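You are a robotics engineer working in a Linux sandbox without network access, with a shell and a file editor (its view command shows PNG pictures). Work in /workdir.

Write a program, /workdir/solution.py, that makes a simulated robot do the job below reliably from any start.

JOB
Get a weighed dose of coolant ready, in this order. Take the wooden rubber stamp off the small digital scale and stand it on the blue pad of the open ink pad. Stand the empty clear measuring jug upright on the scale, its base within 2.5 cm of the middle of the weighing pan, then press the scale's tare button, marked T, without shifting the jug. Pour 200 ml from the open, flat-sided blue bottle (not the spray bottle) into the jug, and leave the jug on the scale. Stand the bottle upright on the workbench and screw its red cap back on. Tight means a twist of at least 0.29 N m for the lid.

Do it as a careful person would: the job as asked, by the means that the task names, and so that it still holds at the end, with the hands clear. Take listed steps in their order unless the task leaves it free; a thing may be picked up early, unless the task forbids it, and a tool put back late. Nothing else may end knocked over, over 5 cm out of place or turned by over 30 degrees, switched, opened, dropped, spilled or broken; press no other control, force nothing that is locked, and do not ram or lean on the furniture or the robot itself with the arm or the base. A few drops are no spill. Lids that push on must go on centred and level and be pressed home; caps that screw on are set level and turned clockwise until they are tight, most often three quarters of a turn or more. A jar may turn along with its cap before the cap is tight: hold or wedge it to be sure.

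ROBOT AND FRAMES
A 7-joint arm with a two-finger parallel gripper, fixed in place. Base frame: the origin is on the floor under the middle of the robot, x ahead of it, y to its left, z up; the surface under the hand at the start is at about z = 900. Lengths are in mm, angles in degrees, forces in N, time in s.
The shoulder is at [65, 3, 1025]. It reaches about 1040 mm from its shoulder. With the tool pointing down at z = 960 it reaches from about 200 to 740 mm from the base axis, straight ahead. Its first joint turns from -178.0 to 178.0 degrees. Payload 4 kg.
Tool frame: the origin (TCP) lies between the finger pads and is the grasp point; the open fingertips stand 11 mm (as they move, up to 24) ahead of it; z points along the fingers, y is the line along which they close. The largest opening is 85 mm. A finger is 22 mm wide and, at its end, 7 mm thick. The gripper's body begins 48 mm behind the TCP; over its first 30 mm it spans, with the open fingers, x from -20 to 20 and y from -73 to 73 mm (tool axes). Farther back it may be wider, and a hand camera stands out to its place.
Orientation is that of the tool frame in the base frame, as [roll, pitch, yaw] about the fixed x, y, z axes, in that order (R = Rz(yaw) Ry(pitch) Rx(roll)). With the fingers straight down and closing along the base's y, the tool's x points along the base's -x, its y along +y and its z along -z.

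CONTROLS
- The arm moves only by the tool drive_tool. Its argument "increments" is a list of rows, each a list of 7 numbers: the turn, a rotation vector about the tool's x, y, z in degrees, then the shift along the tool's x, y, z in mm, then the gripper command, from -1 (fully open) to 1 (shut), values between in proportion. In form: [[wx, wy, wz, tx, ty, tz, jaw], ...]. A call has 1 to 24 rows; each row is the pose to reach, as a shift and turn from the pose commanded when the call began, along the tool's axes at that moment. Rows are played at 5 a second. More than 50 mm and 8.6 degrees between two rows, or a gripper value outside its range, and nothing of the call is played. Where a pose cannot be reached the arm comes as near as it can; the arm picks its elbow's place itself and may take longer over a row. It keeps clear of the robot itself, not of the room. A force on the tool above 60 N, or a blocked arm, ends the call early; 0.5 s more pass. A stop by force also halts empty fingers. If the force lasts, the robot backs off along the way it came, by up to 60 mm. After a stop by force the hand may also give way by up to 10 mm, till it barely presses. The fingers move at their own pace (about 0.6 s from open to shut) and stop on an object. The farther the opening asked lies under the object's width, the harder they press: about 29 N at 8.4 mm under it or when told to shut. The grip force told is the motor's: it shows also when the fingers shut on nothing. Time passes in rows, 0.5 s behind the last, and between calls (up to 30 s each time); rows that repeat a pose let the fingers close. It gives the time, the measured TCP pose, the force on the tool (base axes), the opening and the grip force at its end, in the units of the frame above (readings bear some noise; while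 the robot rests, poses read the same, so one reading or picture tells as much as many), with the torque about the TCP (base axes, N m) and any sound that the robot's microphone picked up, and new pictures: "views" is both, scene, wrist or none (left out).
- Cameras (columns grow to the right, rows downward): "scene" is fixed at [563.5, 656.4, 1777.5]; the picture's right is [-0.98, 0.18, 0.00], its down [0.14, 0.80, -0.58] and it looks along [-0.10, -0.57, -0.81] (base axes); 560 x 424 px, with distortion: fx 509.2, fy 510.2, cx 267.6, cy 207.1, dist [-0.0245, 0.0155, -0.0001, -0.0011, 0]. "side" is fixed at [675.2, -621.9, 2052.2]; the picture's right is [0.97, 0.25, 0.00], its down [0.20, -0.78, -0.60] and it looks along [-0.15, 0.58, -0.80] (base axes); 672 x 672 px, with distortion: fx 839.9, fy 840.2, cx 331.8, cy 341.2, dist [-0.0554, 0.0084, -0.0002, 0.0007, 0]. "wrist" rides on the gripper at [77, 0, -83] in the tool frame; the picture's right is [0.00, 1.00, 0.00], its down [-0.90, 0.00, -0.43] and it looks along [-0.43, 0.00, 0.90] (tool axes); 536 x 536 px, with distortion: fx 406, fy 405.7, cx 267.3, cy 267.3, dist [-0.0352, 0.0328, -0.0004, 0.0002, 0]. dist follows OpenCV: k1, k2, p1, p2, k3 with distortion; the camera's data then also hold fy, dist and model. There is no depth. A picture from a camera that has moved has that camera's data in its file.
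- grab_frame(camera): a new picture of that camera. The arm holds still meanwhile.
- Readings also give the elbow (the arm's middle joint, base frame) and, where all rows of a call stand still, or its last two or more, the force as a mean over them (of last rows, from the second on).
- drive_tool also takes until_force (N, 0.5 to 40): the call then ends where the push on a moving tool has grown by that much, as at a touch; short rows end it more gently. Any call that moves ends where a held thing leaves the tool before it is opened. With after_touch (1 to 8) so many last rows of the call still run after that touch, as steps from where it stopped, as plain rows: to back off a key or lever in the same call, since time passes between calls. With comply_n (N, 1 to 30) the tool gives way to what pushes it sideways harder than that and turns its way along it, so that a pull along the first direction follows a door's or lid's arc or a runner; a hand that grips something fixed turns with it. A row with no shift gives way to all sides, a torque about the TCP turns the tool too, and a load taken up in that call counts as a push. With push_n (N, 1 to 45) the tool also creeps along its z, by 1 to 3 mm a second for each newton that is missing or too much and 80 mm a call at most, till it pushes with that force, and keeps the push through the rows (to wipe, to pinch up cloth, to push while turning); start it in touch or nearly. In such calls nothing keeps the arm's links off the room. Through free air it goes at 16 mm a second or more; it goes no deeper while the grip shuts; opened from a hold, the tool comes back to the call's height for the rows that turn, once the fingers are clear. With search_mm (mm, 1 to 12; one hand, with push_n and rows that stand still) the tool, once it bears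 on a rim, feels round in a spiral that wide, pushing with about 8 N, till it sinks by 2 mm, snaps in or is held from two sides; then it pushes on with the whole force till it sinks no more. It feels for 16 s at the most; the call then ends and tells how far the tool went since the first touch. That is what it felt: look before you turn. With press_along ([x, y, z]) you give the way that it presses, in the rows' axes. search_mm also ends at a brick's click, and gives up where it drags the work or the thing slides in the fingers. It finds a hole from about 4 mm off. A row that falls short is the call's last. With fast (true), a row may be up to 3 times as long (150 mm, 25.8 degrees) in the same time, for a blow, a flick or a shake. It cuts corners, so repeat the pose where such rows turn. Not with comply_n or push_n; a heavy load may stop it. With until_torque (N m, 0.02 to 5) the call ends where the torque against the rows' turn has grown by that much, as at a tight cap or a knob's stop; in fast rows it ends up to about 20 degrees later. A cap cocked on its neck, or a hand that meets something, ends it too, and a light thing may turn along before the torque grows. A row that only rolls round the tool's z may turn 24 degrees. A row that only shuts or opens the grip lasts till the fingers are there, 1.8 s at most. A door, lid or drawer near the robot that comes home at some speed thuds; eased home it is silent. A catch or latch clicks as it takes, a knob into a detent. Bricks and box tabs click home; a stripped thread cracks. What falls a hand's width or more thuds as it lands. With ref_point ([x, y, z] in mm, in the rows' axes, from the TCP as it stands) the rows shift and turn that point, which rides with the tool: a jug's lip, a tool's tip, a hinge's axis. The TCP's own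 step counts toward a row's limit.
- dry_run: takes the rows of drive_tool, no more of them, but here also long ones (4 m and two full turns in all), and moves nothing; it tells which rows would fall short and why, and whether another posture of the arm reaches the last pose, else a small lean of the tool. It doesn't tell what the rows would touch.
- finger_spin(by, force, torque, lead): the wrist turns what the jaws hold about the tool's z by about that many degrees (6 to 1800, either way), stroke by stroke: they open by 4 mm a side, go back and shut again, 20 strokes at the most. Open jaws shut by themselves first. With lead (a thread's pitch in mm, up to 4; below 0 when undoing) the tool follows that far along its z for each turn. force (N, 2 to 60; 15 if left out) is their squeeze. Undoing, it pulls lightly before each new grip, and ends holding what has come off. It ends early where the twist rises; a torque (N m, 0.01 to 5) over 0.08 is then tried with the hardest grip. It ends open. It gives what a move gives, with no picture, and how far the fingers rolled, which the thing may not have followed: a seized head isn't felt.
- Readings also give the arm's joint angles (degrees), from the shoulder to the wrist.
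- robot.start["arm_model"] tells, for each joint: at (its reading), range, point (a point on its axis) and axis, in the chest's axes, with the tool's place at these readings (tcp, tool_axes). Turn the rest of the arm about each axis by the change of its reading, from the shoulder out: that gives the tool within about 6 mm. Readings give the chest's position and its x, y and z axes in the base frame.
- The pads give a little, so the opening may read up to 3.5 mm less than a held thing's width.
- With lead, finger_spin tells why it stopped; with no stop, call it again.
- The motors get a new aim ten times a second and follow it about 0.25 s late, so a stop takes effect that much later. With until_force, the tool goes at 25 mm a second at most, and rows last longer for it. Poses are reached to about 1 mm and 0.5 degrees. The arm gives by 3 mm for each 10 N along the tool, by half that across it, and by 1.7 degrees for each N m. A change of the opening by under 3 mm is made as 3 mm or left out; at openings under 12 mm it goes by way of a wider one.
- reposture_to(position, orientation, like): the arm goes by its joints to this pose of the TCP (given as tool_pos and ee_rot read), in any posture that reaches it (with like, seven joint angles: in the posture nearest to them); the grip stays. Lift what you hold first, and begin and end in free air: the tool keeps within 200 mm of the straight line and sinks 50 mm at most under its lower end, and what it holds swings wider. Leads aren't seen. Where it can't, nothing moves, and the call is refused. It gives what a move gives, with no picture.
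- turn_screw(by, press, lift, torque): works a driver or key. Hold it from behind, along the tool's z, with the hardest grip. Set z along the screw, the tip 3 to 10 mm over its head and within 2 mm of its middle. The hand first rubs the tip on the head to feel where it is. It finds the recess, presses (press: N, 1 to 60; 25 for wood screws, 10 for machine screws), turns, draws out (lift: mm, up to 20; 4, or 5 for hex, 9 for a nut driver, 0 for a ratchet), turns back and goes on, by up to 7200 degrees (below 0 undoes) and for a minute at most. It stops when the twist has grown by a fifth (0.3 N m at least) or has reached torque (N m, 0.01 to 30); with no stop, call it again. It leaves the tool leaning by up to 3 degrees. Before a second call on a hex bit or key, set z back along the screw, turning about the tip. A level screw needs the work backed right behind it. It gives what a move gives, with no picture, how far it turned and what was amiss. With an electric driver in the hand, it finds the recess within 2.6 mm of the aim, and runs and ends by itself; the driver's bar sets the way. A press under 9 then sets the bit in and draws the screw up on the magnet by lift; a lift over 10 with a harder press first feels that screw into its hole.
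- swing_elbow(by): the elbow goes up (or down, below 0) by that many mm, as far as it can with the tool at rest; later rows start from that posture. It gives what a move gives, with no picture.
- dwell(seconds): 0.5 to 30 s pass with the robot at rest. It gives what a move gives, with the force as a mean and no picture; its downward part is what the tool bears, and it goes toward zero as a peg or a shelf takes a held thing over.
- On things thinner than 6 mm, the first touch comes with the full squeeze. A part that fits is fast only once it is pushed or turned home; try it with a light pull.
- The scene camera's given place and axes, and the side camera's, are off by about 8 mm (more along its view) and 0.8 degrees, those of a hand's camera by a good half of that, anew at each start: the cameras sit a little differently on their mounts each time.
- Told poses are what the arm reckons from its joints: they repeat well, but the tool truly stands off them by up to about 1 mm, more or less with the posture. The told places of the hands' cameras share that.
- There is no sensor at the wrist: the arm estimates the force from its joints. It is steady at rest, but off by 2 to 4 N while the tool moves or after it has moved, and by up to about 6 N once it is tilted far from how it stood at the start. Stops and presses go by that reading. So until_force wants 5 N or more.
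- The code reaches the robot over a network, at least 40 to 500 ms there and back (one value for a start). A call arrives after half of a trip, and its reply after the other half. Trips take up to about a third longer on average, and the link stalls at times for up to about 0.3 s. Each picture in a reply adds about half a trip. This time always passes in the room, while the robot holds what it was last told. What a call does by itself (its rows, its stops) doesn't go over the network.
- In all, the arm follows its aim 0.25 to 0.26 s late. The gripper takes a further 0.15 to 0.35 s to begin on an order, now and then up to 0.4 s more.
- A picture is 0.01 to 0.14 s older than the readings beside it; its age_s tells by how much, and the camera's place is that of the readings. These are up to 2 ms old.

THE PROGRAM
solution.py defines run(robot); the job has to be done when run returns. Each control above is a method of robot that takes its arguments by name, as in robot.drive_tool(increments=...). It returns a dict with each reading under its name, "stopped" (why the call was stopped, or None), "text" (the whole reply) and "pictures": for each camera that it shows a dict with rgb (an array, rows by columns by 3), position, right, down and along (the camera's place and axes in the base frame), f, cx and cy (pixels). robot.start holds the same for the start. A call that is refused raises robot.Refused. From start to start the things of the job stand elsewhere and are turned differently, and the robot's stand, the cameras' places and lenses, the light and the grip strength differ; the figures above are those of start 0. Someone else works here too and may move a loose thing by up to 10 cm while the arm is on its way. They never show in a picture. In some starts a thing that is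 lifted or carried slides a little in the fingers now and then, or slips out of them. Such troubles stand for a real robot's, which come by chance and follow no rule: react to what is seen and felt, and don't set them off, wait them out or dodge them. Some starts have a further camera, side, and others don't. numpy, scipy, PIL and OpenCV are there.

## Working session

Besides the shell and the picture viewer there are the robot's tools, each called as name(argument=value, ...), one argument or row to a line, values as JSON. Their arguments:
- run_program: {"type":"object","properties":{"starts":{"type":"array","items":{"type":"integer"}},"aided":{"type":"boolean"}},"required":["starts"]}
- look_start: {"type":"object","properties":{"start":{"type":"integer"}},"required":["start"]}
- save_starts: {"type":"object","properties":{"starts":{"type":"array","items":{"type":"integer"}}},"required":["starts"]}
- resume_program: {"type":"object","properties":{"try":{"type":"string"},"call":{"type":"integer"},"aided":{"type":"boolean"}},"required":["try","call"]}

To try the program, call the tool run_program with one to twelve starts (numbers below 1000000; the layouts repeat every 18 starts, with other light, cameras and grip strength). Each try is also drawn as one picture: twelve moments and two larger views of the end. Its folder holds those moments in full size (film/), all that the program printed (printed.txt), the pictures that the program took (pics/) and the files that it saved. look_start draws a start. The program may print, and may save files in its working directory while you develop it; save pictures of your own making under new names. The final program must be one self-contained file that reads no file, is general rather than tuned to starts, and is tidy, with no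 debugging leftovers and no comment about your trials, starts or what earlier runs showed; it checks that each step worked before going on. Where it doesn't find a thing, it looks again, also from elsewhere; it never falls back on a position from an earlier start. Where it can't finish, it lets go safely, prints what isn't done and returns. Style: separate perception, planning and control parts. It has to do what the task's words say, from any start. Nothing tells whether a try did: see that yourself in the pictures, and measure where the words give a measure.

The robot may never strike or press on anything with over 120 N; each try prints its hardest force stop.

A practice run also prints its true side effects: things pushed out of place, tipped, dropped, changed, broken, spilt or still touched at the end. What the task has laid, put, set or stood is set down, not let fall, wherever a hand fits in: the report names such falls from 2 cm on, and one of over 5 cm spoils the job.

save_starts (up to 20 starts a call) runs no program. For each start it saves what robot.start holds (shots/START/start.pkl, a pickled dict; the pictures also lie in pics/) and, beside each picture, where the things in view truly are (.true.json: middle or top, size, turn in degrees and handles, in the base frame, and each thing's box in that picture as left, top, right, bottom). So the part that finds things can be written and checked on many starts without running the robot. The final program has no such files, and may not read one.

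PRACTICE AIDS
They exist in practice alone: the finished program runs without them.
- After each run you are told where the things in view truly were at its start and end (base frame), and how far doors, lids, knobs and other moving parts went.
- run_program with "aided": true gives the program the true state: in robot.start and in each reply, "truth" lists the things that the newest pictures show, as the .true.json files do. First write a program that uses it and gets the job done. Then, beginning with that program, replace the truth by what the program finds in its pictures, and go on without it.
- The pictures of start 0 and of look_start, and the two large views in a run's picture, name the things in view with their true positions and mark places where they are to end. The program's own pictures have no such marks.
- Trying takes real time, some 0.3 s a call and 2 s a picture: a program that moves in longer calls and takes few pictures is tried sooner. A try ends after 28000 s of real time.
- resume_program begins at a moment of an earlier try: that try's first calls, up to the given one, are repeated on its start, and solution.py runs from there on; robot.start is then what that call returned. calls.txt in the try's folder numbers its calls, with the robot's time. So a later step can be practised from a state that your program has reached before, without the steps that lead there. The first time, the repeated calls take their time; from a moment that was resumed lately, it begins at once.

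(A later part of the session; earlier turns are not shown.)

```bash
cd /workdir && cat src/00_head.py src/10_perception.py
```

```text
"""Weigh out a dose of coolant: clear the scale, tare a jug on it, pour, and cap the bottle.

Lengths are in mm, angles in degrees, forces in N and time in s. A frame is a 4 x 4 matrix.
A thing's frame has its origin in the middle of its foot and its z axis along its height.

The parts of the program:
  geometry    frames and paths
  perception  finds the things in pictures and reads the scale
  planning    the arm's kinematics, clearances, grasps, routes and the pouring poses
  control     moves the arm, meters the dose and does the steps of the job
"""
import itertools
from collections import Counter, namedtuple
from functools import partial

import cv2
import numpy as np
from numpy.linalg import inv, norm
from scipy.optimize import least_squares
from scipy.spatial.transform import Rotation

# ======================================================================================
# Geometry
# ======================================================================================

UP = np.array([0.0, 0.0, 1.0])
BENCH = 900.0

PAN_HEIGHT = 18.0                           # the scale's origin lies under the middle of its pan
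BUTTON = np.array([-104.0, -55.0, 21.0])    # top of the tare button, on the scale
DISPLAY = np.array([-103.5, 1.5, 18.5])     # middle of the display, on the scale
PAD_HEIGHT = 14.0
SUPPORTS = {"scale": ((80, 80), PAN_HEIGHT), "pad": ((55, 36), PAD_HEIGHT)}     # half sizes, height
KNOB_HEIGHT, KNOB_RADIUS = 62.0, 15.7       # the stamp's round knob
JUG_HEIGHT, JUG_RADIUS = 145.0, 60.0
HANDLE_REACH = 94.0                         # the upright bar of the jug's handle, along the jug's x
NECK_HEIGHT, NECK_RADIUS = 210.0, 17.0      # the bottle's flat sides run along its x
CAP_HEIGHT = 22.0
CAP_SEAT, CAP_HOME = 207.5, 205.0           # the cap's foot: set loosely on the neck, and screwed on
TIGHT = 0.29                                # the twist of a tight cap, in N m
OPEN = 85.0                                 # the hand's widest opening


def unit(vectors):
    return vectors / np.maximum(norm(vectors, axis=-1, keepdims=True), 1e-9)


def shift(x=0.0, y=0.0, z=0.0):
    frame = np.eye(4)
    frame[:3, 3] = x, y, z
    return frame


def turn(axis, degrees):
    i, j = {"x": (1, 2), "y": (2, 0), "z": (0, 1)}[axis]
    cos, sin = np.cos(np.radians(degrees)), np.sin(np.radians(degrees))
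    frame = np.eye(4)
    frame[i, i], frame[i, j], frame[j, i], frame[j, j] = cos, -sin, sin, cos
    return frame


def nudge(values):
    """The frame for a shift (three values) and a rotation vector (three more)."""
    frame = shift(*values[:3])
    frame[:3, :3] = cv2.Rodrigues(np.radians(np.asarray(values[3:], float)))[0]
    return frame


def standing(position, yaw):
    return shift(*position) @ turn("z", yaw)


def hand(yaw, lean=0.0):
    """Fingers down with the camera on the side of `yaw`; `lean` swings the fingers that way."""
    return turn("z", yaw) @ turn("y", -lean) @ turn("x", 180)


def apply(frames, points):
    """Points (n, 3) or one point, carried by one frame or by a stack of frames."""
    points = np.asarray(points, float)
    origin = frames[..., :3, 3] if points.ndim == 1 else frames[..., None, :3, 3]
    return points @ np.swapaxes(frames[..., :3, :3], -1, -2) + origin


def bearing(vector):
    return np.degrees(np.arctan2(vector[1], vector[0]))


def yaw_of(frame):
    return bearing(frame[:, 0])


def tilt_of(frame):
    return np.degrees(np.arccos(np.clip(frame[2, 2], -1, 1)))


def is_toppled(frame):
    return bool(tilt_of(frame) > 45)


def wrap(degrees, period=360.0):
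    return (degrees + period / 2) % period - period / 2


def apart(a, b):
    """The distance and the angle between two frames."""
    cos = (np.trace(a[:3, :3].T @ b[:3, :3]) - 1) / 2
    return norm(a[:3, 3] - b[:3, 3]), np.degrees(np.arccos(np.clip(cos, -1, 1)))


def blend(a, b, shares):
    """The frames that lie these shares of the straight way from a to b."""
    shares = np.asarray(shares, float)[:, None]
    twist = Rotation.from_matrix(a[:3, :3].T @ b[:3, :3]).as_rotvec()
    frames = np.tile(np.eye(4), (len(shares), 1, 1))
    frames[:, :3, :3] = a[:3, :3] @ Rotation.from_rotvec(shares * twist).as_matrix()
    frames[:, :3, 3] = a[:3, 3] + shares * (b[:3, 3] - a[:3, 3])
    return frames


def fill_path(keys, mm=25.0, degrees=7.0, eased=False):
    """The frames from key to key in steps of about this size, the first key included."""
    path = [keys[0][None]]
    for a, b in zip(keys, keys[1:]):
        distance, angle = apart(a, b)
        steps = max(distance / mm, angle / degrees)
        count = max(1, int(np.ceil(max(steps, 2 * np.sqrt(steps)) if eased else steps)))
        shares = np.arange(1, count + 1) / count
        path.append(blend(a, b, shares ** 2 * (3 - 2 * shares) if eased else shares))
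    return np.concatenate(path)


def slab(length, width, corner, z, at=(0.0, 0.0), count=28):
    """Points round a level rectangle with rounded corners."""
    angles = (np.arange(count) + 0.5) * 2 * np.pi / count
    way = np.column_stack([np.cos(angles), np.sin(angles)])
    flat = np.sign(way) * (np.array([length, width]) / 2 - corner) + corner * way + at
    return np.column_stack([flat, np.full(count, float(z))])


def ring(radius, z, at=(0.0, 0.0), count=28):
    return slab(2 * radius, 2 * radius, radius, z, at, count)


WRIST_CAMERA = shift(77, 0, -83) @ turn("y", -25.46) @ turn("z", 90)     # in the tool's frame


def fingertip_reach(opening):
    return np.interp(opening, [0, 40, 60, OPEN], [24, 22, 18, 11])


def finger_parts(opening):
    """Convex parts, in the tool's frame, that enclose the fingers with a little to spare."""
    pad, tip = opening / 2, fingertip_reach(opening)
    sections = [(13, pad - 2.5, pad + 9, tip + 2), (14, pad - 2.5, pad + 15, tip - 38),
                (21, pad - 5, pad + 27, tip - 50), (22, pad / 2 - 4, pad / 2 + 52, -66)]
    corners = [np.array([(x, y, z) for x in (half, -half) for y in (inner, outer)])
               for half, inner, outer, z in sections]
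    return [np.vstack(pair) * [1, side, 1] for pair in zip(corners, corners[1:]) for side in (1, -1)]


# ======================================================================================
# Perception
# ======================================================================================

# The tones of a picture are its lightness, warmth and greenness, as logarithms and with the
# bench's wood at zero. A cue weighs them so that a thing stands out from what lies round it.
# LINE is the cue for edges that may show light or dark, as those of clear things do.
GREY, DARK, BLUE, BROWN, RED, LINE = (0, -8, 0), (-3, 0, 0), (0, -3, 0), (0, 6, 0), (0, 0, -6), ()

# How a thing looks. `body` lists convex parts, whose joint outline shows by `cue`, and `marks`
# lists further outlines (cue, points). The points `probes` have tones between the two `tones`.
# After a turn by `period` the thing looks the same.
Looks = namedtuple("Looks", "cue body marks probes tones period")
Fit = namedtuple("Fit", "score frame good")


def loft(*sections):
    return [np.vstack(pair) for pair in zip(sections, sections[1:])]


def ball(radius, z):
    return np.vstack([ring(radius * np.cos(angle), z + radius * np.sin(angle)) for angle in np.linspace(-1.4, 1.4, 11)])


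BLUISH, REDDISH = ((-4, -4, -0.6), (0.5, -0.62, 0.12)), ((-4, 0.15, -2), (0.4, 3, -0.22))
WOODEN = ((-0.6, -0.14, -0.08), (0.5, 0.2, 0.08))
HAZY = ((-0.6, -0.36, -0.08), (0.5, -0.08, 0.05))       # the wood, seen through the jug
JUG_RIM = loft(ring(58.5, JUG_HEIGHT), ring(7, 144, (-64.5, 0)))
JUG_HANDLE = [*loft(slab(40, 23, 2, 131, (77, 0)), slab(33, 21, 2, 138, (74.5, 0))),
              *loft(slab(10, 20, 3, 31, (93, 0)), slab(10, 22, 3, 124, (95, 0)))]
LOOKS = {
    "scale": Looks(GREY, loft(*(slab(218, 167, 18, z, (-16.5, 0)) for z in (10, PAN_HEIGHT))),
                   [(DARK, ring(9.25, 20, BUTTON[:2])), (LINE, slab(25, 61, 0.5, DISPLAY[2], DISPLAY[:2]))],
                   ring(62, PAN_HEIGHT), ((-1, -0.6, -0.15), (1.2, -0.14, 0.05)), 360),
    "stamp": Looks(BROWN, [*loft(slab(60, 28.5, 2, 3.5), slab(60, 28.5, 2, 18)),
                           *loft(ring(9, 18), ring(6.5, 37), ball(KNOB_RADIUS, KNOB_HEIGHT))],
                   [], ring(9, KNOB_HEIGHT), ((-1.8, 0.14, -0.2), (0.6, 1.2, 0.08)), 180),
    "pad": Looks(DARK, loft(*(slab(110, 144, 3, z, (0, 36)) for z in (0, 11))), [(BLUE, slab(96, 58, 1, PAD_HEIGHT))],
                 slab(80, 46, 20, PAD_HEIGHT), BLUISH, 360),
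    "jug": Looks(LINE, loft(ring(50, 0), ring(58.5, JUG_HEIGHT)),
                 [(LINE, part) for part in (ring(48.3, 4), *JUG_RIM, *JUG_HANDLE)],
                 ring(35, 70), ((-0.9, -0.45, -0.1), (0.8, 0.05, 0.08)), 360),
    "bottle": Looks(BLUE, loft(slab(116, 57, 20, 6), slab(116, 57, 20, 140), slab(108, 52, 20, 157),
                               slab(80, 47, 20, 171), slab(62, 43, 20, 187), ring(17.5, 198), ring(17, 209.5)),
                    [(LINE, ring(17, 209.5))], slab(70, 24, 12, 168), BLUISH, 180),
    "cap": Looks(RED, [np.vstack([ring(20, 0), ring(20, 19), ring(18.3, 21.5)])], [], ring(9, 20), REDDISH, 0),
    "spray": Looks(BLUE, loft(slab(80, 52, 24, 5), slab(80, 52, 24, 85), ring(14, 170)), [],
                   ring(10, 140), BLUISH, 180),
    "folder": Looks(RED, [apply(shift(z=46) @ turn("x", 90), np.vstack([ring(12, -51), ring(12, 51)]))], [],
                    ring(7, 50), REDDISH, 180),
}
OTHER_ATTITUDES = {     # how else than standing on the bench a thing may come to rest
    "stamp": [shift(z=KNOB_RADIUS) @ fall @ shift(z=-KNOB_HEIGHT) for fall in (turn("x", 89), turn("y", 108))],
    "cap": [shift(z=CAP_HOME)],
}
JUG_LYING = [shift(z=54) @ turn("y", 86.6) @ shift(z=-JUG_HEIGHT / 2) @ turn("z", handle) for handle in (64, -64)]
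FINGERTIP = Looks(DARK, [np.vstack([slab(width, 7, 0.5, z) for width, z in ((22, -12), (21.5, -3), (17.5, -0.4))])],
                  [], ring(1, -5), None, 0)


class View:
    """A picture, with the frame of the camera that took it."""

    def __init__(self, picture):
        self.frame = shift(*picture["position"])
        axes = np.column_stack([picture["right"], picture["down"], picture["along"]])
        self.frame[:3, :3] = Rotation.from_matrix(axes).as_matrix()
        self.told = self.frame
        self.focus = np.array([picture["f"], picture.get("fy", picture["f"])])
        self.centre = np.array([picture["cx"], picture["cy"]])
        self.bulge = picture.get("dist", (0, 0))[:2]
        red, green, blue = cv2.split(np.log(picture["rgb"] + np.float32(6)))
        self.tones = cv2.merge([green, red - blue, green - (red + blue) / 2])
        self.clear = np.ones_like(green)        # 0 where the hand or its load is in the way

    def _swell(self, flat):
        square = np.minimum(flat[..., :1] ** 2 + flat[..., 1:] ** 2, 1)
        return 1 + square * (self.bulge[0] + square * self.bulge[1])

    def project(self, points):
        local = apply(inv(self.frame), points)
        flat = local[..., :2] / np.maximum(local[..., 2:], 10)
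        return self.centre + self.focus * flat * self._swell(flat)

    def rays(self, pixels):
        """The directions, in the camera's axes, in which these pixels look."""
        flat = (pixels - self.centre) / self.focus
        return np.pad(flat / self._swell(flat / self._swell(flat)), ((0, 0), (0, 1)), constant_values=1)

    def mm_per_pixel(self, point):
        return norm(point - self.frame[:3, 3]) / self.focus[0]

    def covers(self, points):
        return bool((sample(self.clear, self.project(points)) > 0.5).all())

    def shows(self, tones):
        """1 where the picture is clear and has tones between these two."""
        low, high = np.float32(tones)
        return self.clear * (cv2.inRange(cv2.blur(self.tones, (3, 3)), low, high) > 0)

    def paint(self, mask, part, value):
        cv2.fillConvexPoly(mask, cv2.convexHull(self.project(part).round().astype(np.int32)), value)

    def hide(self, part):
        self.paint(self.clear, part, 0)

    def outline(self, part):
        """Points along the outline of a convex part, and its outward normals in the picture."""
        corners = part[cv2.convexHull(np.float32(self.project(part)), returnPoints=False)[:, 0]]
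        corners = np.vstack([corners, corners[:1]])
        run = np.append(0, np.cumsum(norm(np.diff(corners, axis=0), axis=1)))
        stops = np.linspace(0, run[-1], int(3.5 * np.sqrt(run[-1])), endpoint=False)
        points, ahead = (np.column_stack([np.interp(stops + lead, run, column) for column in corners.T])
                         for lead in (0, 0.5))
        return points, unit(self.project(ahead) - self.project(points))[:, ::-1] * [1, -1]

    def edges(self, looks, frame):
        """The edges (cue, points, normals) that a thing at this frame would show."""
        parts = [apply(frame, part) for part in looks.body]
        points, normals = (np.vstack(pieces) for pieces in zip(*map(self.outline, parts)))
        if len(parts) > 1:
            cover = np.zeros_like(self.clear)
            for part in parts:
                self.paint(cover, part, 1)
            outer = sample(cover, self.project(points) + 2.5 * normals) < 0.5
            points, normals = points[outer], normals[outer]
        return [(looks.cue, points, normals)] + [(cue, *self.outline(apply(frame, mark))) for cue, mark in looks.marks]


def sample(image, pixels):
    """The values of an image at these pixels; 0 outside it."""
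    grid = np.float32(pixels).reshape(len(pixels), -1, 2)
    return cv2.remap(image, grid, None, cv2.INTER_LINEAR).reshape(pixels.shape[:-1] + image.shape[2:])


def level_grid(middle, reach, step):
    """A square of level points about a point."""
    steps = np.arange(-round(reach / step), round(reach / step) + 1) * step
    return np.stack(np.meshgrid(steps, steps, [0], indexing="ij"), -1)[:, :, 0] + middle


class Matcher:
    """Fits the edges of one thing to some views."""

    COARSE = 8.0

    def __init__(self, looks, views):
        self.looks, self.views = looks, views
        self.radius = norm(np.vstack(looks.body + [mark for _, mark in looks.marks])[:, :2], axis=1).max()
        self._fields = {}

    def _field(self, view, cue, blur):
        """At each pixel, the drop in a cue, or for LINE the doubled direction across any line."""
        if (view, cue, blur) not in self._fields:
            image = cv2.transform(view.tones, np.float32([cue or (1, 0.5, 0)]))
            image = cv2.GaussianBlur(image, (0, 0), blur if cue else 1)
            x, y = (cv2.Sobel(image, -1, *order, scale=0.125) for order in ((1, 0), (0, 1)))
            if cue:
                field = cv2.merge([x, y]) * np.float32(-2.5 * np.hypot(blur, 1.3))
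            else:
                strength = cv2.GaussianBlur(x * x + y * y, (0, 0), 1.5) + 0.012 ** 2
                field = cv2.GaussianBlur(cv2.merge([x * x - y * y, 2 * x * y]) / strength[..., None], (0, 0), blur)
            self._fields[view, cue, blur] = field
< truncated lines 325-366 >
...s]) @ inv(pivot)
            scores = self.scores(frame, moves, step)
            frame = moves[scores.argmax()] @ frame
        return frame, scores.max()

    def _best_turn(self, frame, period):
        turned = [shift(*frame[:3, 3]) @ turn("z", angle) @ shift(*-frame[:3, 3]) @ frame
                  for angle in range(0, period or 1, 6)]
        total, count = np.hstack([self._evidence(candidate, np.eye(4)[None], 3) for candidate in turned])
        total[0] += 5       # in doubt, leave it as it is
        return turned[np.argmax(total - 0.15 * count)]

    def search(self, spots, attitude):
        """The best fits, with their scores, of a thing in this attitude at any of the spots."""
        period = 360 if is_toppled(attitude) else self.looks.period
        yaws = range(0, period, 15) if period and (self.looks.cue or is_toppled(attitude)) else [0]
        tiles = np.unique(spots // 200, axis=0, return_inverse=True)[1].ravel()
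        scores = np.zeros((len(spots), len(yaws)))
        for tile, (column, yaw) in itertools.product(set(tiles), enumerate(yaws)):
            middle = spots[tiles == tile].mean(0)
            moves = np.array([shift(*spot - middle) for spot in spots[tiles == tile]])
            scores[tiles == tile, column] = self.scores(standing(middle, yaw) @ attitude, moves, self.COARSE)
        fits = []
        while len(fits) < 6 and scores.max(initial=0) > 0:
            row, column = np.unravel_index(scores.argmax(), scores.shape)
            scores[norm(spots - spots[row], axis=1) < 20] = 0
            rough, _ = self.refine(standing(spots[row], yaws[column]) @ attitude, (6, 3, 1.5))
            fits.append(self.refine(self._best_turn(rough, period)))
        return sorted(fits, key=lambda fit: -fit[1])


def wood_tones(views):
    """The tones of the bench: the warmer half of all that is light and neither red nor green."""
    tones = np.vstack([view.tones[::4, ::4].reshape(-1, 3) for view in views])
    tones = tones[(tones[:, 0] > 4.3) & (np.abs(tones[:, 1] - 0.2) < 0.5) & (np.abs(tones[:, 2] - 0.03) < 0.12)]
    warmth = np.uint8(250 * (tones[:, 1] + 0.3))
    return np.median(tones[warmth > cv2.threshold(warmth, 0, 1, cv2.THRESH_OTSU)[0]], 0)


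def match_grain(views, reach=25):
    """Pairs of pixels, in two views each, that show the same mark in the bench's wood."""
    woods = [view.shows(WOODEN) for view in views]

    def patch(i, spot, half):
        pixels = views[i].project(level_grid(spot, half, 1))
        light = sample(views[i].tones, pixels)[..., 0]
        return cv2.GaussianBlur(light, (0, 0), 1.2) - cv2.GaussianBlur(light, (0, 0), 5)

    for i, view in enumerate(views):
        inner = cv2.erode(woods[i], np.ones((27, 27)), borderValue=0).astype(np.uint8)
        light = cv2.GaussianBlur(view.tones[..., 0], (0, 0), 1.5)
        corners = cv2.goodFeaturesToTrack(light, 60, 0.02, 14, mask=inner, blockSize=9)
        for pixel in [] if corners is None else corners:
            spot = on_bench(view.frame, view.rays(pixel))[0]
            for j in range(len(views)):
                if j != i and sample(woods[j], views[j].project(spot + ring(18, 0))).mean() > 0.95:
                    likeness = cv2.matchTemplate(patch(j, spot, 16 + reach), patch(i, spot, 16), cv2.TM_CCOEFF_NORMED)
                    _, best, _, (y, x) = cv2.minMaxLoc(cv2.resize(likeness, None, None, 5, 5, cv2.INTER_CUBIC))
                    if best > 0.8:
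                        offset = (np.array([x, y]) - 2) / 5 - reach
                        yield i, pixel, j, views[j].project([spot + np.append(offset, 0)])


def on_bench(frames, rays):
    """Where rays, given in their cameras' axes, meet the bench."""
    ways = (frames[..., :3, :3] @ rays[..., None])[..., 0]
    return frames[..., :3, 3] + ways * ((BENCH - frames[..., 2, 3]) / ways[..., 2])[..., None]


class BenchMap:
    """Where some views show the bench's top."""

    STEP = 10.0

    def __init__(self, views):
        self.grid = level_grid((300, 0, BENCH), 1000, self.STEP)
        wooden, seen = np.sum([[sample(image, view.project(self.grid)) for image in (view.shows(WOODEN), view.clear)]
                               for view in views], 0)
        self.wood = cv2.morphologyEx(np.uint8(wooden > 0.5), cv2.MORPH_CLOSE, np.ones((4, 4)))
        _, labels, stats, _ = cv2.connectedComponentsWithStats(self.wood)
        agreed = (labels == 1 + stats[1:, cv2.CC_STAT_AREA].argmax()) & (wooden > 0.6 * seen)
        broad = cv2.morphologyEx(np.uint8(agreed), cv2.MORPH_OPEN, np.ones((6, 6)))
        self.edge = cv2.convexHull(np.float32(self.grid[broad > 0, :2]))

    def depth(self, spots):
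        """How far each spot lies within the bench's edge."""
        return np.array([cv2.pointPolygonTest(self.edge, spot[:2], True) for spot in spots])

    def bare(self, spots, radius, known):
        """Which spots have only wood within the radius, but for what stood at the known points."""
        wood = self.wood | np.any([norm(self.grid - point, axis=-1) < 105 for point in known], 0)
        free = self.STEP * cv2.distanceTransform(wood, cv2.DIST_L2, 5)
        cells = np.clip(((spots - self.grid[0, 0])[:, :2] / self.STEP).round(), 0, len(self.grid) - 1).astype(int)
        return np.minimum(free[cells[:, 0], cells[:, 1]], self.depth(spots)) > radius


def ground(places, spots):
    """The spots, set onto the bench or onto the pan or pad that lies there."""
    spots = np.array(spots, float)
    spots[:, 2] = BENCH
    for name, (half, height) in SUPPORTS.items():
        if name in places:
            spots[(np.abs(apply(inv(places[name]), spots)[:, :2]) < half).all(1), 2] = BENCH + height
    return spots


class Eyes:
    """Finds the things in the pictures of the hand's camera."""

    LEAST_SCORE = {"scale": 0.38, "stamp": 0.38, "pad": 0.38, "jug": 0.33, "bottle": 0.38, "cap": 0.38,
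                   "spray": 0.3, "folder": 0.38}

    def __init__(self):
        self.wood = None
        self.mount = np.eye(4)      # the hand's camera, in the frame in which it is said to be
        self.overviews, self.bench = [], None
        self.leeway = 0             # with more of it, a search takes poorer fits

    def hand_view(self, picture, gap, load=()):
        """`load` holds convex parts, in the tool's frame, round a thing in the hand."""
        view = View(picture)
        view.frame = view.told @ self.mount
        view.tones -= self.wood
        for part in [*finger_parts(gap), *load]:
            view.hide(apply(view.told @ inv(WRIST_CAMERA), part))
        return view

    def take_in(self, pictures):
        """Keep these pictures as the overviews, and learn the wood's tones from them."""
        self.wood = wood_tones([View(picture) for picture in pictures])
        self.overviews = [self.hand_view(picture, OPEN) for picture in pictures]
        self.bench = BenchMap(self.overviews)

    def calibrate(self, pictures):
        """Find how the camera really sits on the hand, from pictures taken with the hand open.

        Marks in the wood must come out at the same place from all sides, and the fingertips where
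        they are.
        """
        self.take_in(pictures)
        views = self.overviews
        pairs = [(i, views[i].rays(a)[0], j, views[j].rays(b)[0]) for i, a, j, b in match_grain(views)]
        if len(pairs) < 30:
            return False
        first, first_rays, second, second_rays = map(np.array, zip(*pairs))
        blurred = View({**pictures[0], "rgb": np.mean([picture["rgb"] for picture in pictures], 0, np.float32)})

        def tamed(misses):
            return misses / (1 + (misses / 0.8) ** 2) ** 0.25

        def grain_misses(offset):
            frames = np.array([view.told for view in views]) @ nudge(offset)
            gaps = on_bench(frames[first], first_rays) - on_bench(frames[second], second_rays)
            return np.append(tamed(gaps[:, :2]), offset / [4, 4, 7, 0.3, 0.3, 0.3])

        def all_misses(offset):
            blurred.frame = WRIST_CAMERA @ nudge(offset)
            return np.append(grain_misses(offset), np.tile(tamed(0.25 * (blurred.project(tips) - tip_pixels)), 30))

        rough = least_squares(grain_misses, np.zeros(6)).x
        blurred.frame = WRIST_CAMERA @ nudge(rough)
        tips = np.array([(0, side * (OPEN / 2 + 3.5), fingertip_reach(OPEN)) for side in (1, -1)])
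        fits = [Matcher(FINGERTIP, [blurred]).refine(shift(*tip), (1, 0.5, 0.2, 0.1)) for tip in tips]
        tip_pixels = blurred.project([frame[:3, 3] for frame, _ in fits])
        self.mount = nudge(least_squares(all_misses, rough).x)
        self.take_in(pictures)
        return True

    def _accepts(self, name, matcher, frame, score):
        tones = matcher.tone_share(apply(frame, matcher.looks.probes)[None], unseen=1)[0]
        return score > self.LEAST_SCORE[name] and tones > 0.35

    def fit(self, name, views, guess):
        """The frame of a thing that stands about at the guess, or None."""
        matcher = Matcher(LOOKS[name], views)
        frame, score = matcher.refine(guess)
        return frame if self._accepts(name, matcher, frame, score) else None

    def _search(self, name, views, places, middle, reach, attitude):
        """The best fits within reach of a point, and whether each is good enough.

        The thing must be over the bench, and not where `places` has another one.
        """
        others = {other: frame for other, frame in places.items() if other != name}
        matcher = Matcher(LOOKS[name], views)
        spots = ground(others, level_grid(middle, reach, matcher.COARSE).reshape(-1, 3))
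        probes = apply(attitude, LOOKS[name].probes)
        probes = ring(norm(probes[:, :2], axis=1).mean(), probes[:, 2].mean(), count=8)
        shares = np.concatenate([matcher.tone_share(chunk[:, None] + probes) for chunk in np.array_split(spots, 3)])
        spots = spots[shares > 0.3]
        shares = shares[shares > 0.3] * (self.bench.depth(spots) > -30)
        for other in () if name in SUPPORTS else others.keys() - SUPPORTS:
            shares[norm(spots + attitude[:3, 3] - others[other][:3, 3], axis=1) < 38] = 0
        fits = matcher.search(spots[shares > 0.75 * shares.max(initial=0)], attitude)
        margin = 0.03 * max(3 - self.leeway, 0)
        return [Fit(score, frame, self._accepts(name, matcher, frame, score - margin)) for frame, score in fits]

    def _candidates(self, name, views, places, middle=(300, 0, BENCH), reach=850):
        attitudes = [np.eye(4)] + (OTHER_ATTITUDES.get(name, []) if name in places else [])
        fits = [fit for attitude in attitudes for fit in self._search(name, views, places, middle, reach, attitude)]
        return sorted(fits, key=lambda fit: -fit.score)

    def find(self, name, views, places, *region):
        """The frame of a thing anywhere on the bench, or within a region (middle, reach), or None."""
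        return next((fit.frame for fit in self._candidates(name, views, places, *region) if fit.good), None)

    def hunches(self, name, views, places):
        """The frames, best first, at which a closer look might find a thing."""
        frames = []
        for fit in self._candidates(name, views, places):
            if all(apart(fit.frame, frame)[0] > 120 for frame in frames):
                frames.append(fit.frame)
        return frames

    def find_all(self):
        """The frames of the things that the overviews show."""
        places = {}
        for name in ("scale", "pad", "stamp", "bottle", "cap", "jug", "folder"):
            found = self.find(name, self.overviews, places)
            if found is not None:
                places[name] = found
        if "folder" in places and inv(places["folder"])[0, 3] > 0:
            places["folder"] = places["folder"] @ turn("z", 180)
        spray = self.find("spray", self.overviews, places, places["pad"][:3, 3], 330) if "pad" in places else None
        if spray is not None and min(apart(spray, frame)[0] for frame in places.values()) > 85:
            places["spray"] = spray
        return places

    def lying_jug(self, view, middle):
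        """The frame of the jug on its side near a point, or None. Its edges are faint, but it hazes the wood."""
        matcher = Matcher(LOOKS["jug"]._replace(tones=HAZY), [view])
        spots = level_grid((*middle[:2], BENCH), 260, matcher.COARSE).reshape(-1, 3)
        spots = spots[self.bench.bare(spots, 25, [middle]) & (matcher.tone_share(spots[:, None] + ring(40, 54)) > 0.8)]
        fits = [fit for attitude in [np.eye(4), *JUG_LYING] for fit in matcher.search(spots, attitude)]
        frame, score = max(fits, key=lambda fit: fit[1], default=(None, 0))
        if score > 0.2 and is_toppled(frame):
            inner, outer = (apply(frame, np.vstack([ring(40, z), ring(40, JUG_HEIGHT - z)])) for z in (25, -45))
            self.dbg = score, matcher.tone_share(inner[None])[0], Matcher(LOOKS["jug"]._replace(tones=WOODEN), [view]).tone_share(apply(standing(apply(frame,(0,0,72)),bearing(frame[:,2])),slab(220,160,30,0))[None])[0]
            return frame
        return None

    def held_cap(self, picture, gap, grip):
        """The frame of the cap in the fingers, which may have slid from this grip."""
        view = self.hand_view(picture, gap)
        guess = view.told @ inv(WRIST_CAMERA) @ inv(grip)
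        frame, score = Matcher(LOOKS["cap"], [view]).refine(guess, (3, 2, 1, 0.5, 0.25), guess @ turn("x", 90))
        return frame if score > 0.3 else guess

    def holds_bottle(self, picture, gap, grip):
        """Whether the bottle's shoulder reaches the top of the picture, as it does in this grip."""
        view = self.hand_view(picture, gap)
        bottle = view.told @ inv(grip @ WRIST_CAMERA)
        level = min((inv(bottle) @ view.frame)[2, 3] - 9, 186)
        shoulder = apply(bottle, np.linspace((-12, -20, level), (-12, 20, level), 30))
        return Matcher(LOOKS["bottle"], [view]).tone_share(shoulder[None], unseen=1)[0] > 0.3

    def has_moved(self, name, view, places):
        """Whether a view shows a thing's place, and the thing away from it."""
        if not view.covers(apply(places[name], [(0, 0, 0), LOOKS[name].probes.mean(0)])):
            return False
        found = self.find(name, [view], places, places[name][:3, 3], 115)
        return found is not None and apart(found, places[name])[0] > 12

    @staticmethod
    def jug_has_moved(picture, places):
        """Whether a fixed camera shows the jug away from its place on the scale."""
        view = View(picture)
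        view.tones -= wood_tones([view])
        scale, score = Matcher(LOOKS["scale"], [view]).refine(places["scale"], (12, 6, 3, 1.5))
        place = scale @ inv(places["scale"]) @ places["jug"]
        spots = level_grid(place[:3, 3], 110, Matcher.COARSE).reshape(-1, 3)
        fits = Matcher(LOOKS["jug"], [view]).search(spots, turn("z", yaw_of(place)))
        return any(min(score, jug_score) > 0.44 and apart(jug, place)[0] > 16 for jug, jug_score in fits[:1])
```

```bash
cd /workdir && sed -n 160,210p src/10_perception.py; cat src/30_control.py src/35_doser.py
```

```text
            else:
                strength = cv2.GaussianBlur(x * x + y * y, (0, 0), 1.5) + 0.012 ** 2
                field = cv2.GaussianBlur(cv2.merge([x * x - y * y, 2 * x * y]) / strength[..., None], (0, 0), blur)
            self._fields[view, cue, blur] = field
        return self._fields[view, cue, blur]

    def _views_of(self, frame):
        middle = apply(frame, self.looks.probes.mean(0))
        return [view for view in self.views if np.abs(view.project(middle) - view.centre).max()
                < view.centre[0] + self.radius / view.mm_per_pixel(middle)]

    def _evidence(self, frame, moves, step):
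        """After each of some small moves of a frame: how many edge points fit, and of how many."""
        total, count = np.zeros(len(moves)), np.full(len(moves), 1.0)
        for view in self._views_of(frame):
            blur = 2.0 ** np.clip(np.round(np.log2(0.5 * step / view.mm_per_pixel(frame[:3, 3]))), 0, 3)
            for cue, points, normals in view.edges(self.looks, frame):
                pixels = view.project(apply(moves, points))
                x, y = normals.T
                facing = normals if cue else np.column_stack([x * x - y * y, 2 * x * y])
                answer = np.einsum("mni,ni->mn", sample(self._field(view, cue, blur), pixels), facing)
                seen = sample(view.clear, pixels)
                total += (seen * (answer / (1 + np.abs(answer)) if cue else answer)).sum(1)
                count += (0.92 * seen + 0.08).sum(1)
        return total, count

    def scores(self, frame, moves, step):
        """How well the edges fit, up to 1."""
        return np.divide(*self._evidence(frame, moves, step))

    def tone_share(self, points, unseen=0):
        """For each set of probe points, the share that has the thing's tones; `unseen` if hidden."""
        hits, seen = np.full(len(points), 3.0 * unseen), np.full(len(points), 3.0)
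        for view in self.views:
            pixels = view.project(points)
            hits += sample(view.shows(self.looks.tones), pixels).sum(1)
            seen += sample(view.clear, pixels).sum(1)
        return hits / seen

    def refine(self, frame, steps=(4, 2, 1, 0.4), plane=None):
        """The best fit near a frame, and its score. It moves in the x-y plane of `plane`."""
        for step in steps:
            pivot = shift(*frame[:3, 3]) if plane is None else plane
            turns = range(-2, 3) if self.looks.period else [0]
            moves = pivot @ np.array([shift(x * step, y * step) @ turn("z", angle * step * 70 / self.radius)
                                      for x in range(-2, 3) for y in range(-2, 3) for angle in turns]) @ inv(pivot)
            scores = self.scores(frame, moves, step)
            frame = moves[scores.argmax()] @ frame
        return frame, scores.max()

    def _best_turn(self, frame, period):
# ======================================================================================
# Control
# ======================================================================================

class Setback(Exception):
    """Something went wrong that a new attempt at the step may mend."""


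def need(value, trouble):
    if value is None or value is False or value is np.False_:
        raise Setback(trouble)
    return value


class Arm:
    """The robot's controls in terms of frames, with the latest readings."""

    MOST_ROWS = 24

    def __init__(self, robot, kinematics):
        self.robot, self.kinematics = robot, kinematics
        self.jaw = -1.0
        self.lost_hold = False      # whether a thing has left the fingers since they last moved
        self._note(robot.start)

    def _note(self, reply):
        self.tool = shift(*reply["tool_pos"])
        self.tool[:3, :3] = Rotation.from_euler("xyz", reply["ee_rot"], degrees=True).as_matrix()
        self.joints = np.array(reply["joint angles"], float)
        self.gap, self.squeeze = reply["finger_gap"], reply["finger_force"]
        self.clock, self.stopped = reply["clock"], reply.get("stopped") or ""
        self.lost_hold |= "left the tool" in self.stopped
        self.pictures = dict(reply.get("pictures") or {})

    def picture(self, camera):
        """A picture that was taken since the last move."""
        if camera not in self.pictures:
            self.pictures.update(self.robot.grab_frame(camera=camera)["pictures"])
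        return self.pictures[camera]

    def wait(self, seconds):
        self._note(self.robot.dwell(seconds=seconds))

    def drive(self, path, **options):
        """Play the frames of a path as the rows of one call."""
        steps = inv(self.tool) @ np.array(path)
        turns = Rotation.from_matrix(steps[:, :3, :3]).as_rotvec(degrees=True)
        self._play(np.column_stack([turns, steps[:, :3, 3]]), **options)

    def _play(self, rows, **options):
        increments = [[*map(float, row), self.jaw] for row in rows]
        self._note(self.robot.drive_tool(increments=increments, **options))

    def move(self, *keys, pace=1.0):
        """Go through these frames along straight lines, easing in and out of each."""
        keys = list(keys)
        while keys:
            rows = []
            while keys:
                here = rows[-1] if rows else self.tool
                leg = fill_path([here, keys[0]], 31 * pace, 5.4 * pace, eased=True)[1:]
                if len(leg) > self.MOST_ROWS:
                    keys.insert(0, blend(here, keys[0], [0.5])[0])
                elif len(rows) + len(leg) > self.MOST_ROWS:
                    break
                else:
                    rows.extend(leg)
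                    keys.pop(0)
            self.drive(rows)
            distance, angle = apart(self.tool, rows[-1])
            need(not self.stopped, f"the arm was stopped ({self.stopped})")
            need(distance < 10 and angle < 4, "the arm fell short of its way")

    def rise_to(self, z):
        self.move(at_height(self.tool, z))

    def glide(self, keys):
        """Go slowly through frames that lie close together, without a stop at each."""
        path = fill_path([self.tool, *keys], 16, 3.2)[1:]
        for rows in np.array_split(path, np.ceil(len(path) / self.MOST_ROWS)):
            self.drive(rows)
            need(not self.stopped, f"the arm was stopped ({self.stopped})")

    def feel(self, key, force, mm=5.0):
        """Go straight toward a frame, and tell whether the hand touched something first."""
        distance, _ = apart(self.tool, key)
        self.drive(fill_path([self.tool, key], max(mm, distance / 23.5), 5)[1:], until_force=force)
        return bool(self.stopped)

    def roll(self, degrees, step, **options):
        """Turn about the tool's own axis; clockwise from above for a hand that points down."""
        angles = np.linspace(0, degrees, 1 + int(np.clip(np.ceil(abs(degrees) / step), 1, self.MOST_ROWS)))[1:]
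        self._play([[0, 0, angle, 0, 0, 0] for angle in angles], **options)

    def hold_still(self, rows, **options):
        self._play(np.zeros((rows, 6)), **options)

    def grip(self, opening):
        jaw = float(1 - 2 * opening / OPEN)
        if jaw != self.jaw:
            self.jaw = jaw
            self.hold_still(2)
            self.lost_hold = False

    def repose(self, joints):
        """Go to a posture along a straight line in the joints."""
        count = max(1, int(np.ceil(np.abs(joints - self.joints)[:6].max() / 60)))
        for posture in np.linspace(self.joints, joints, count + 1)[1:]:
            tool = self.kinematics.forward(posture)[0]
            angles = Rotation.from_matrix(tool[:3, :3]).as_euler("xyz", degrees=True)
            try:
                self._note(self.robot.reposture_to(position=tool[:3, 3].tolist(), orientation=angles.tolist(),
                                                   like=posture.tolist()))
            except self.robot.Refused:
                self.move(*self.kinematics.forward(np.linspace(self.joints, posture, 5)[1:])[0])
            need(not self.stopped, f"the arm was stopped ({self.stopped})")
            need(np.abs(self.joints - posture)[3:].max() < 60, "the arm took another posture than planned")



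class Doser:
    """Tips the held bottle until the scale shows the dose. A ml of the coolant weighs a gram."""

    DOSE, SHORTFALL = 200, 5
    GRAMS_PER_DEGREE = 60.0     # well over what a further degree lets out, so that steps stay short
    FORESIGHT = 4.0             # for how long a stream is counted on to go on by itself
    AFTERFLOW = 0.6             # for how long the reading goes on rising, once the bottle is told back
    SETTLING = 0.025            # the share by which the scale overstates liquid that still moves

    def __init__(self, arm, arc, last_tilt, watch_bottle, weigh, grams):
        self.arm, self.arc, self.last_tilt = arm, arc, last_tilt
        self.watch_bottle, self.weigh = watch_bottle, weigh
        self.tilt, self.aim = SAFE_TILT, FIRST_TILT
        self.grams = grams

    def swing_to(self, tilt):
        frames = self.arc.frames(self.tilt, tilt)[1:]
        self.tilt = max(self.tilt, tilt)
        self.arm.glide(frames @ BODY_GRIP)
        self.tilt = tilt

    def _read_at(self, tilt):
        """Bring the bottle to a tilt, gently if that is forward, and read the scale."""
        if tilt == self.tilt:
            self.arm.hold_still(1, views="wrist")
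        else:
            path = fill_path([self.arm.tool, self.arc.frame(tilt) @ BODY_GRIP], 30, 3.5 if tilt > self.tilt else 5.5)
            self.tilt = tilt
            self.arm.drive(path[1:], views="wrist")
        need(not self.arm.stopped, f"the arm was stopped ({self.arm.stopped})")
        self.watch_bottle()
        return self.weigh(range(round(0.9 * self.grams) - 8, self.grams + 100))

    def _tip(self, step):
        """Tip by a step, unless it is very small, and weigh: from farther back if glare hides the digits."""
        if abs(step) >= 0.12:
            self.aim = min(self.aim + step, self.last_tilt)
        readings = map(self._read_at, np.arange(self.aim, FIRST_TILT - 6, -5))
        self.grams = need(next((grams for grams in readings if grams is not None), None), "the scale cannot be read")

    def _goal(self):
        """The reading to aim at, if all that is in the jug now has settled."""
        return self.DOSE + self.SETTLING * (self.DOSE - self.grams)

    def _stream(self):
        """Keep up a stream that thins toward the end."""
        rate, stalls, goal = 0.0, 0, self._goal()
        while self.grams + self.AFTERFLOW * rate < goal - 2:
            grams, clock = self.grams, self.arm.clock
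            step = (goal - grams - self.FORESIGHT * rate) / self.GRAMS_PER_DEGREE
            if step < -0.5:
                self._tip(3 * step)
            else:
                self._tip(np.clip(step, 0, 0.7) if rate > 2 else np.clip(step, 0.18, 1.5))
            rate = max(self.grams - grams, 0) / (self.arm.clock - clock)
            if self.grams < grams - 1:
                goal = self._goal()
            stalls += self.aim >= self.last_tilt and not rate
            need(stalls < 5, "no more comes out of the bottle")

    def pour(self):
        """Pour, let the reading settle, and top up if need be."""
        for _ in range(4):
            self._tip(0)
            self._stream()
            for step in (-5, -5, 0, 0):
                self._tip(step)
            if self.grams >= self.DOSE - self.SHORTFALL:
                return self.grams
            self._tip(9)
        raise Setback("the dose is still short")
```

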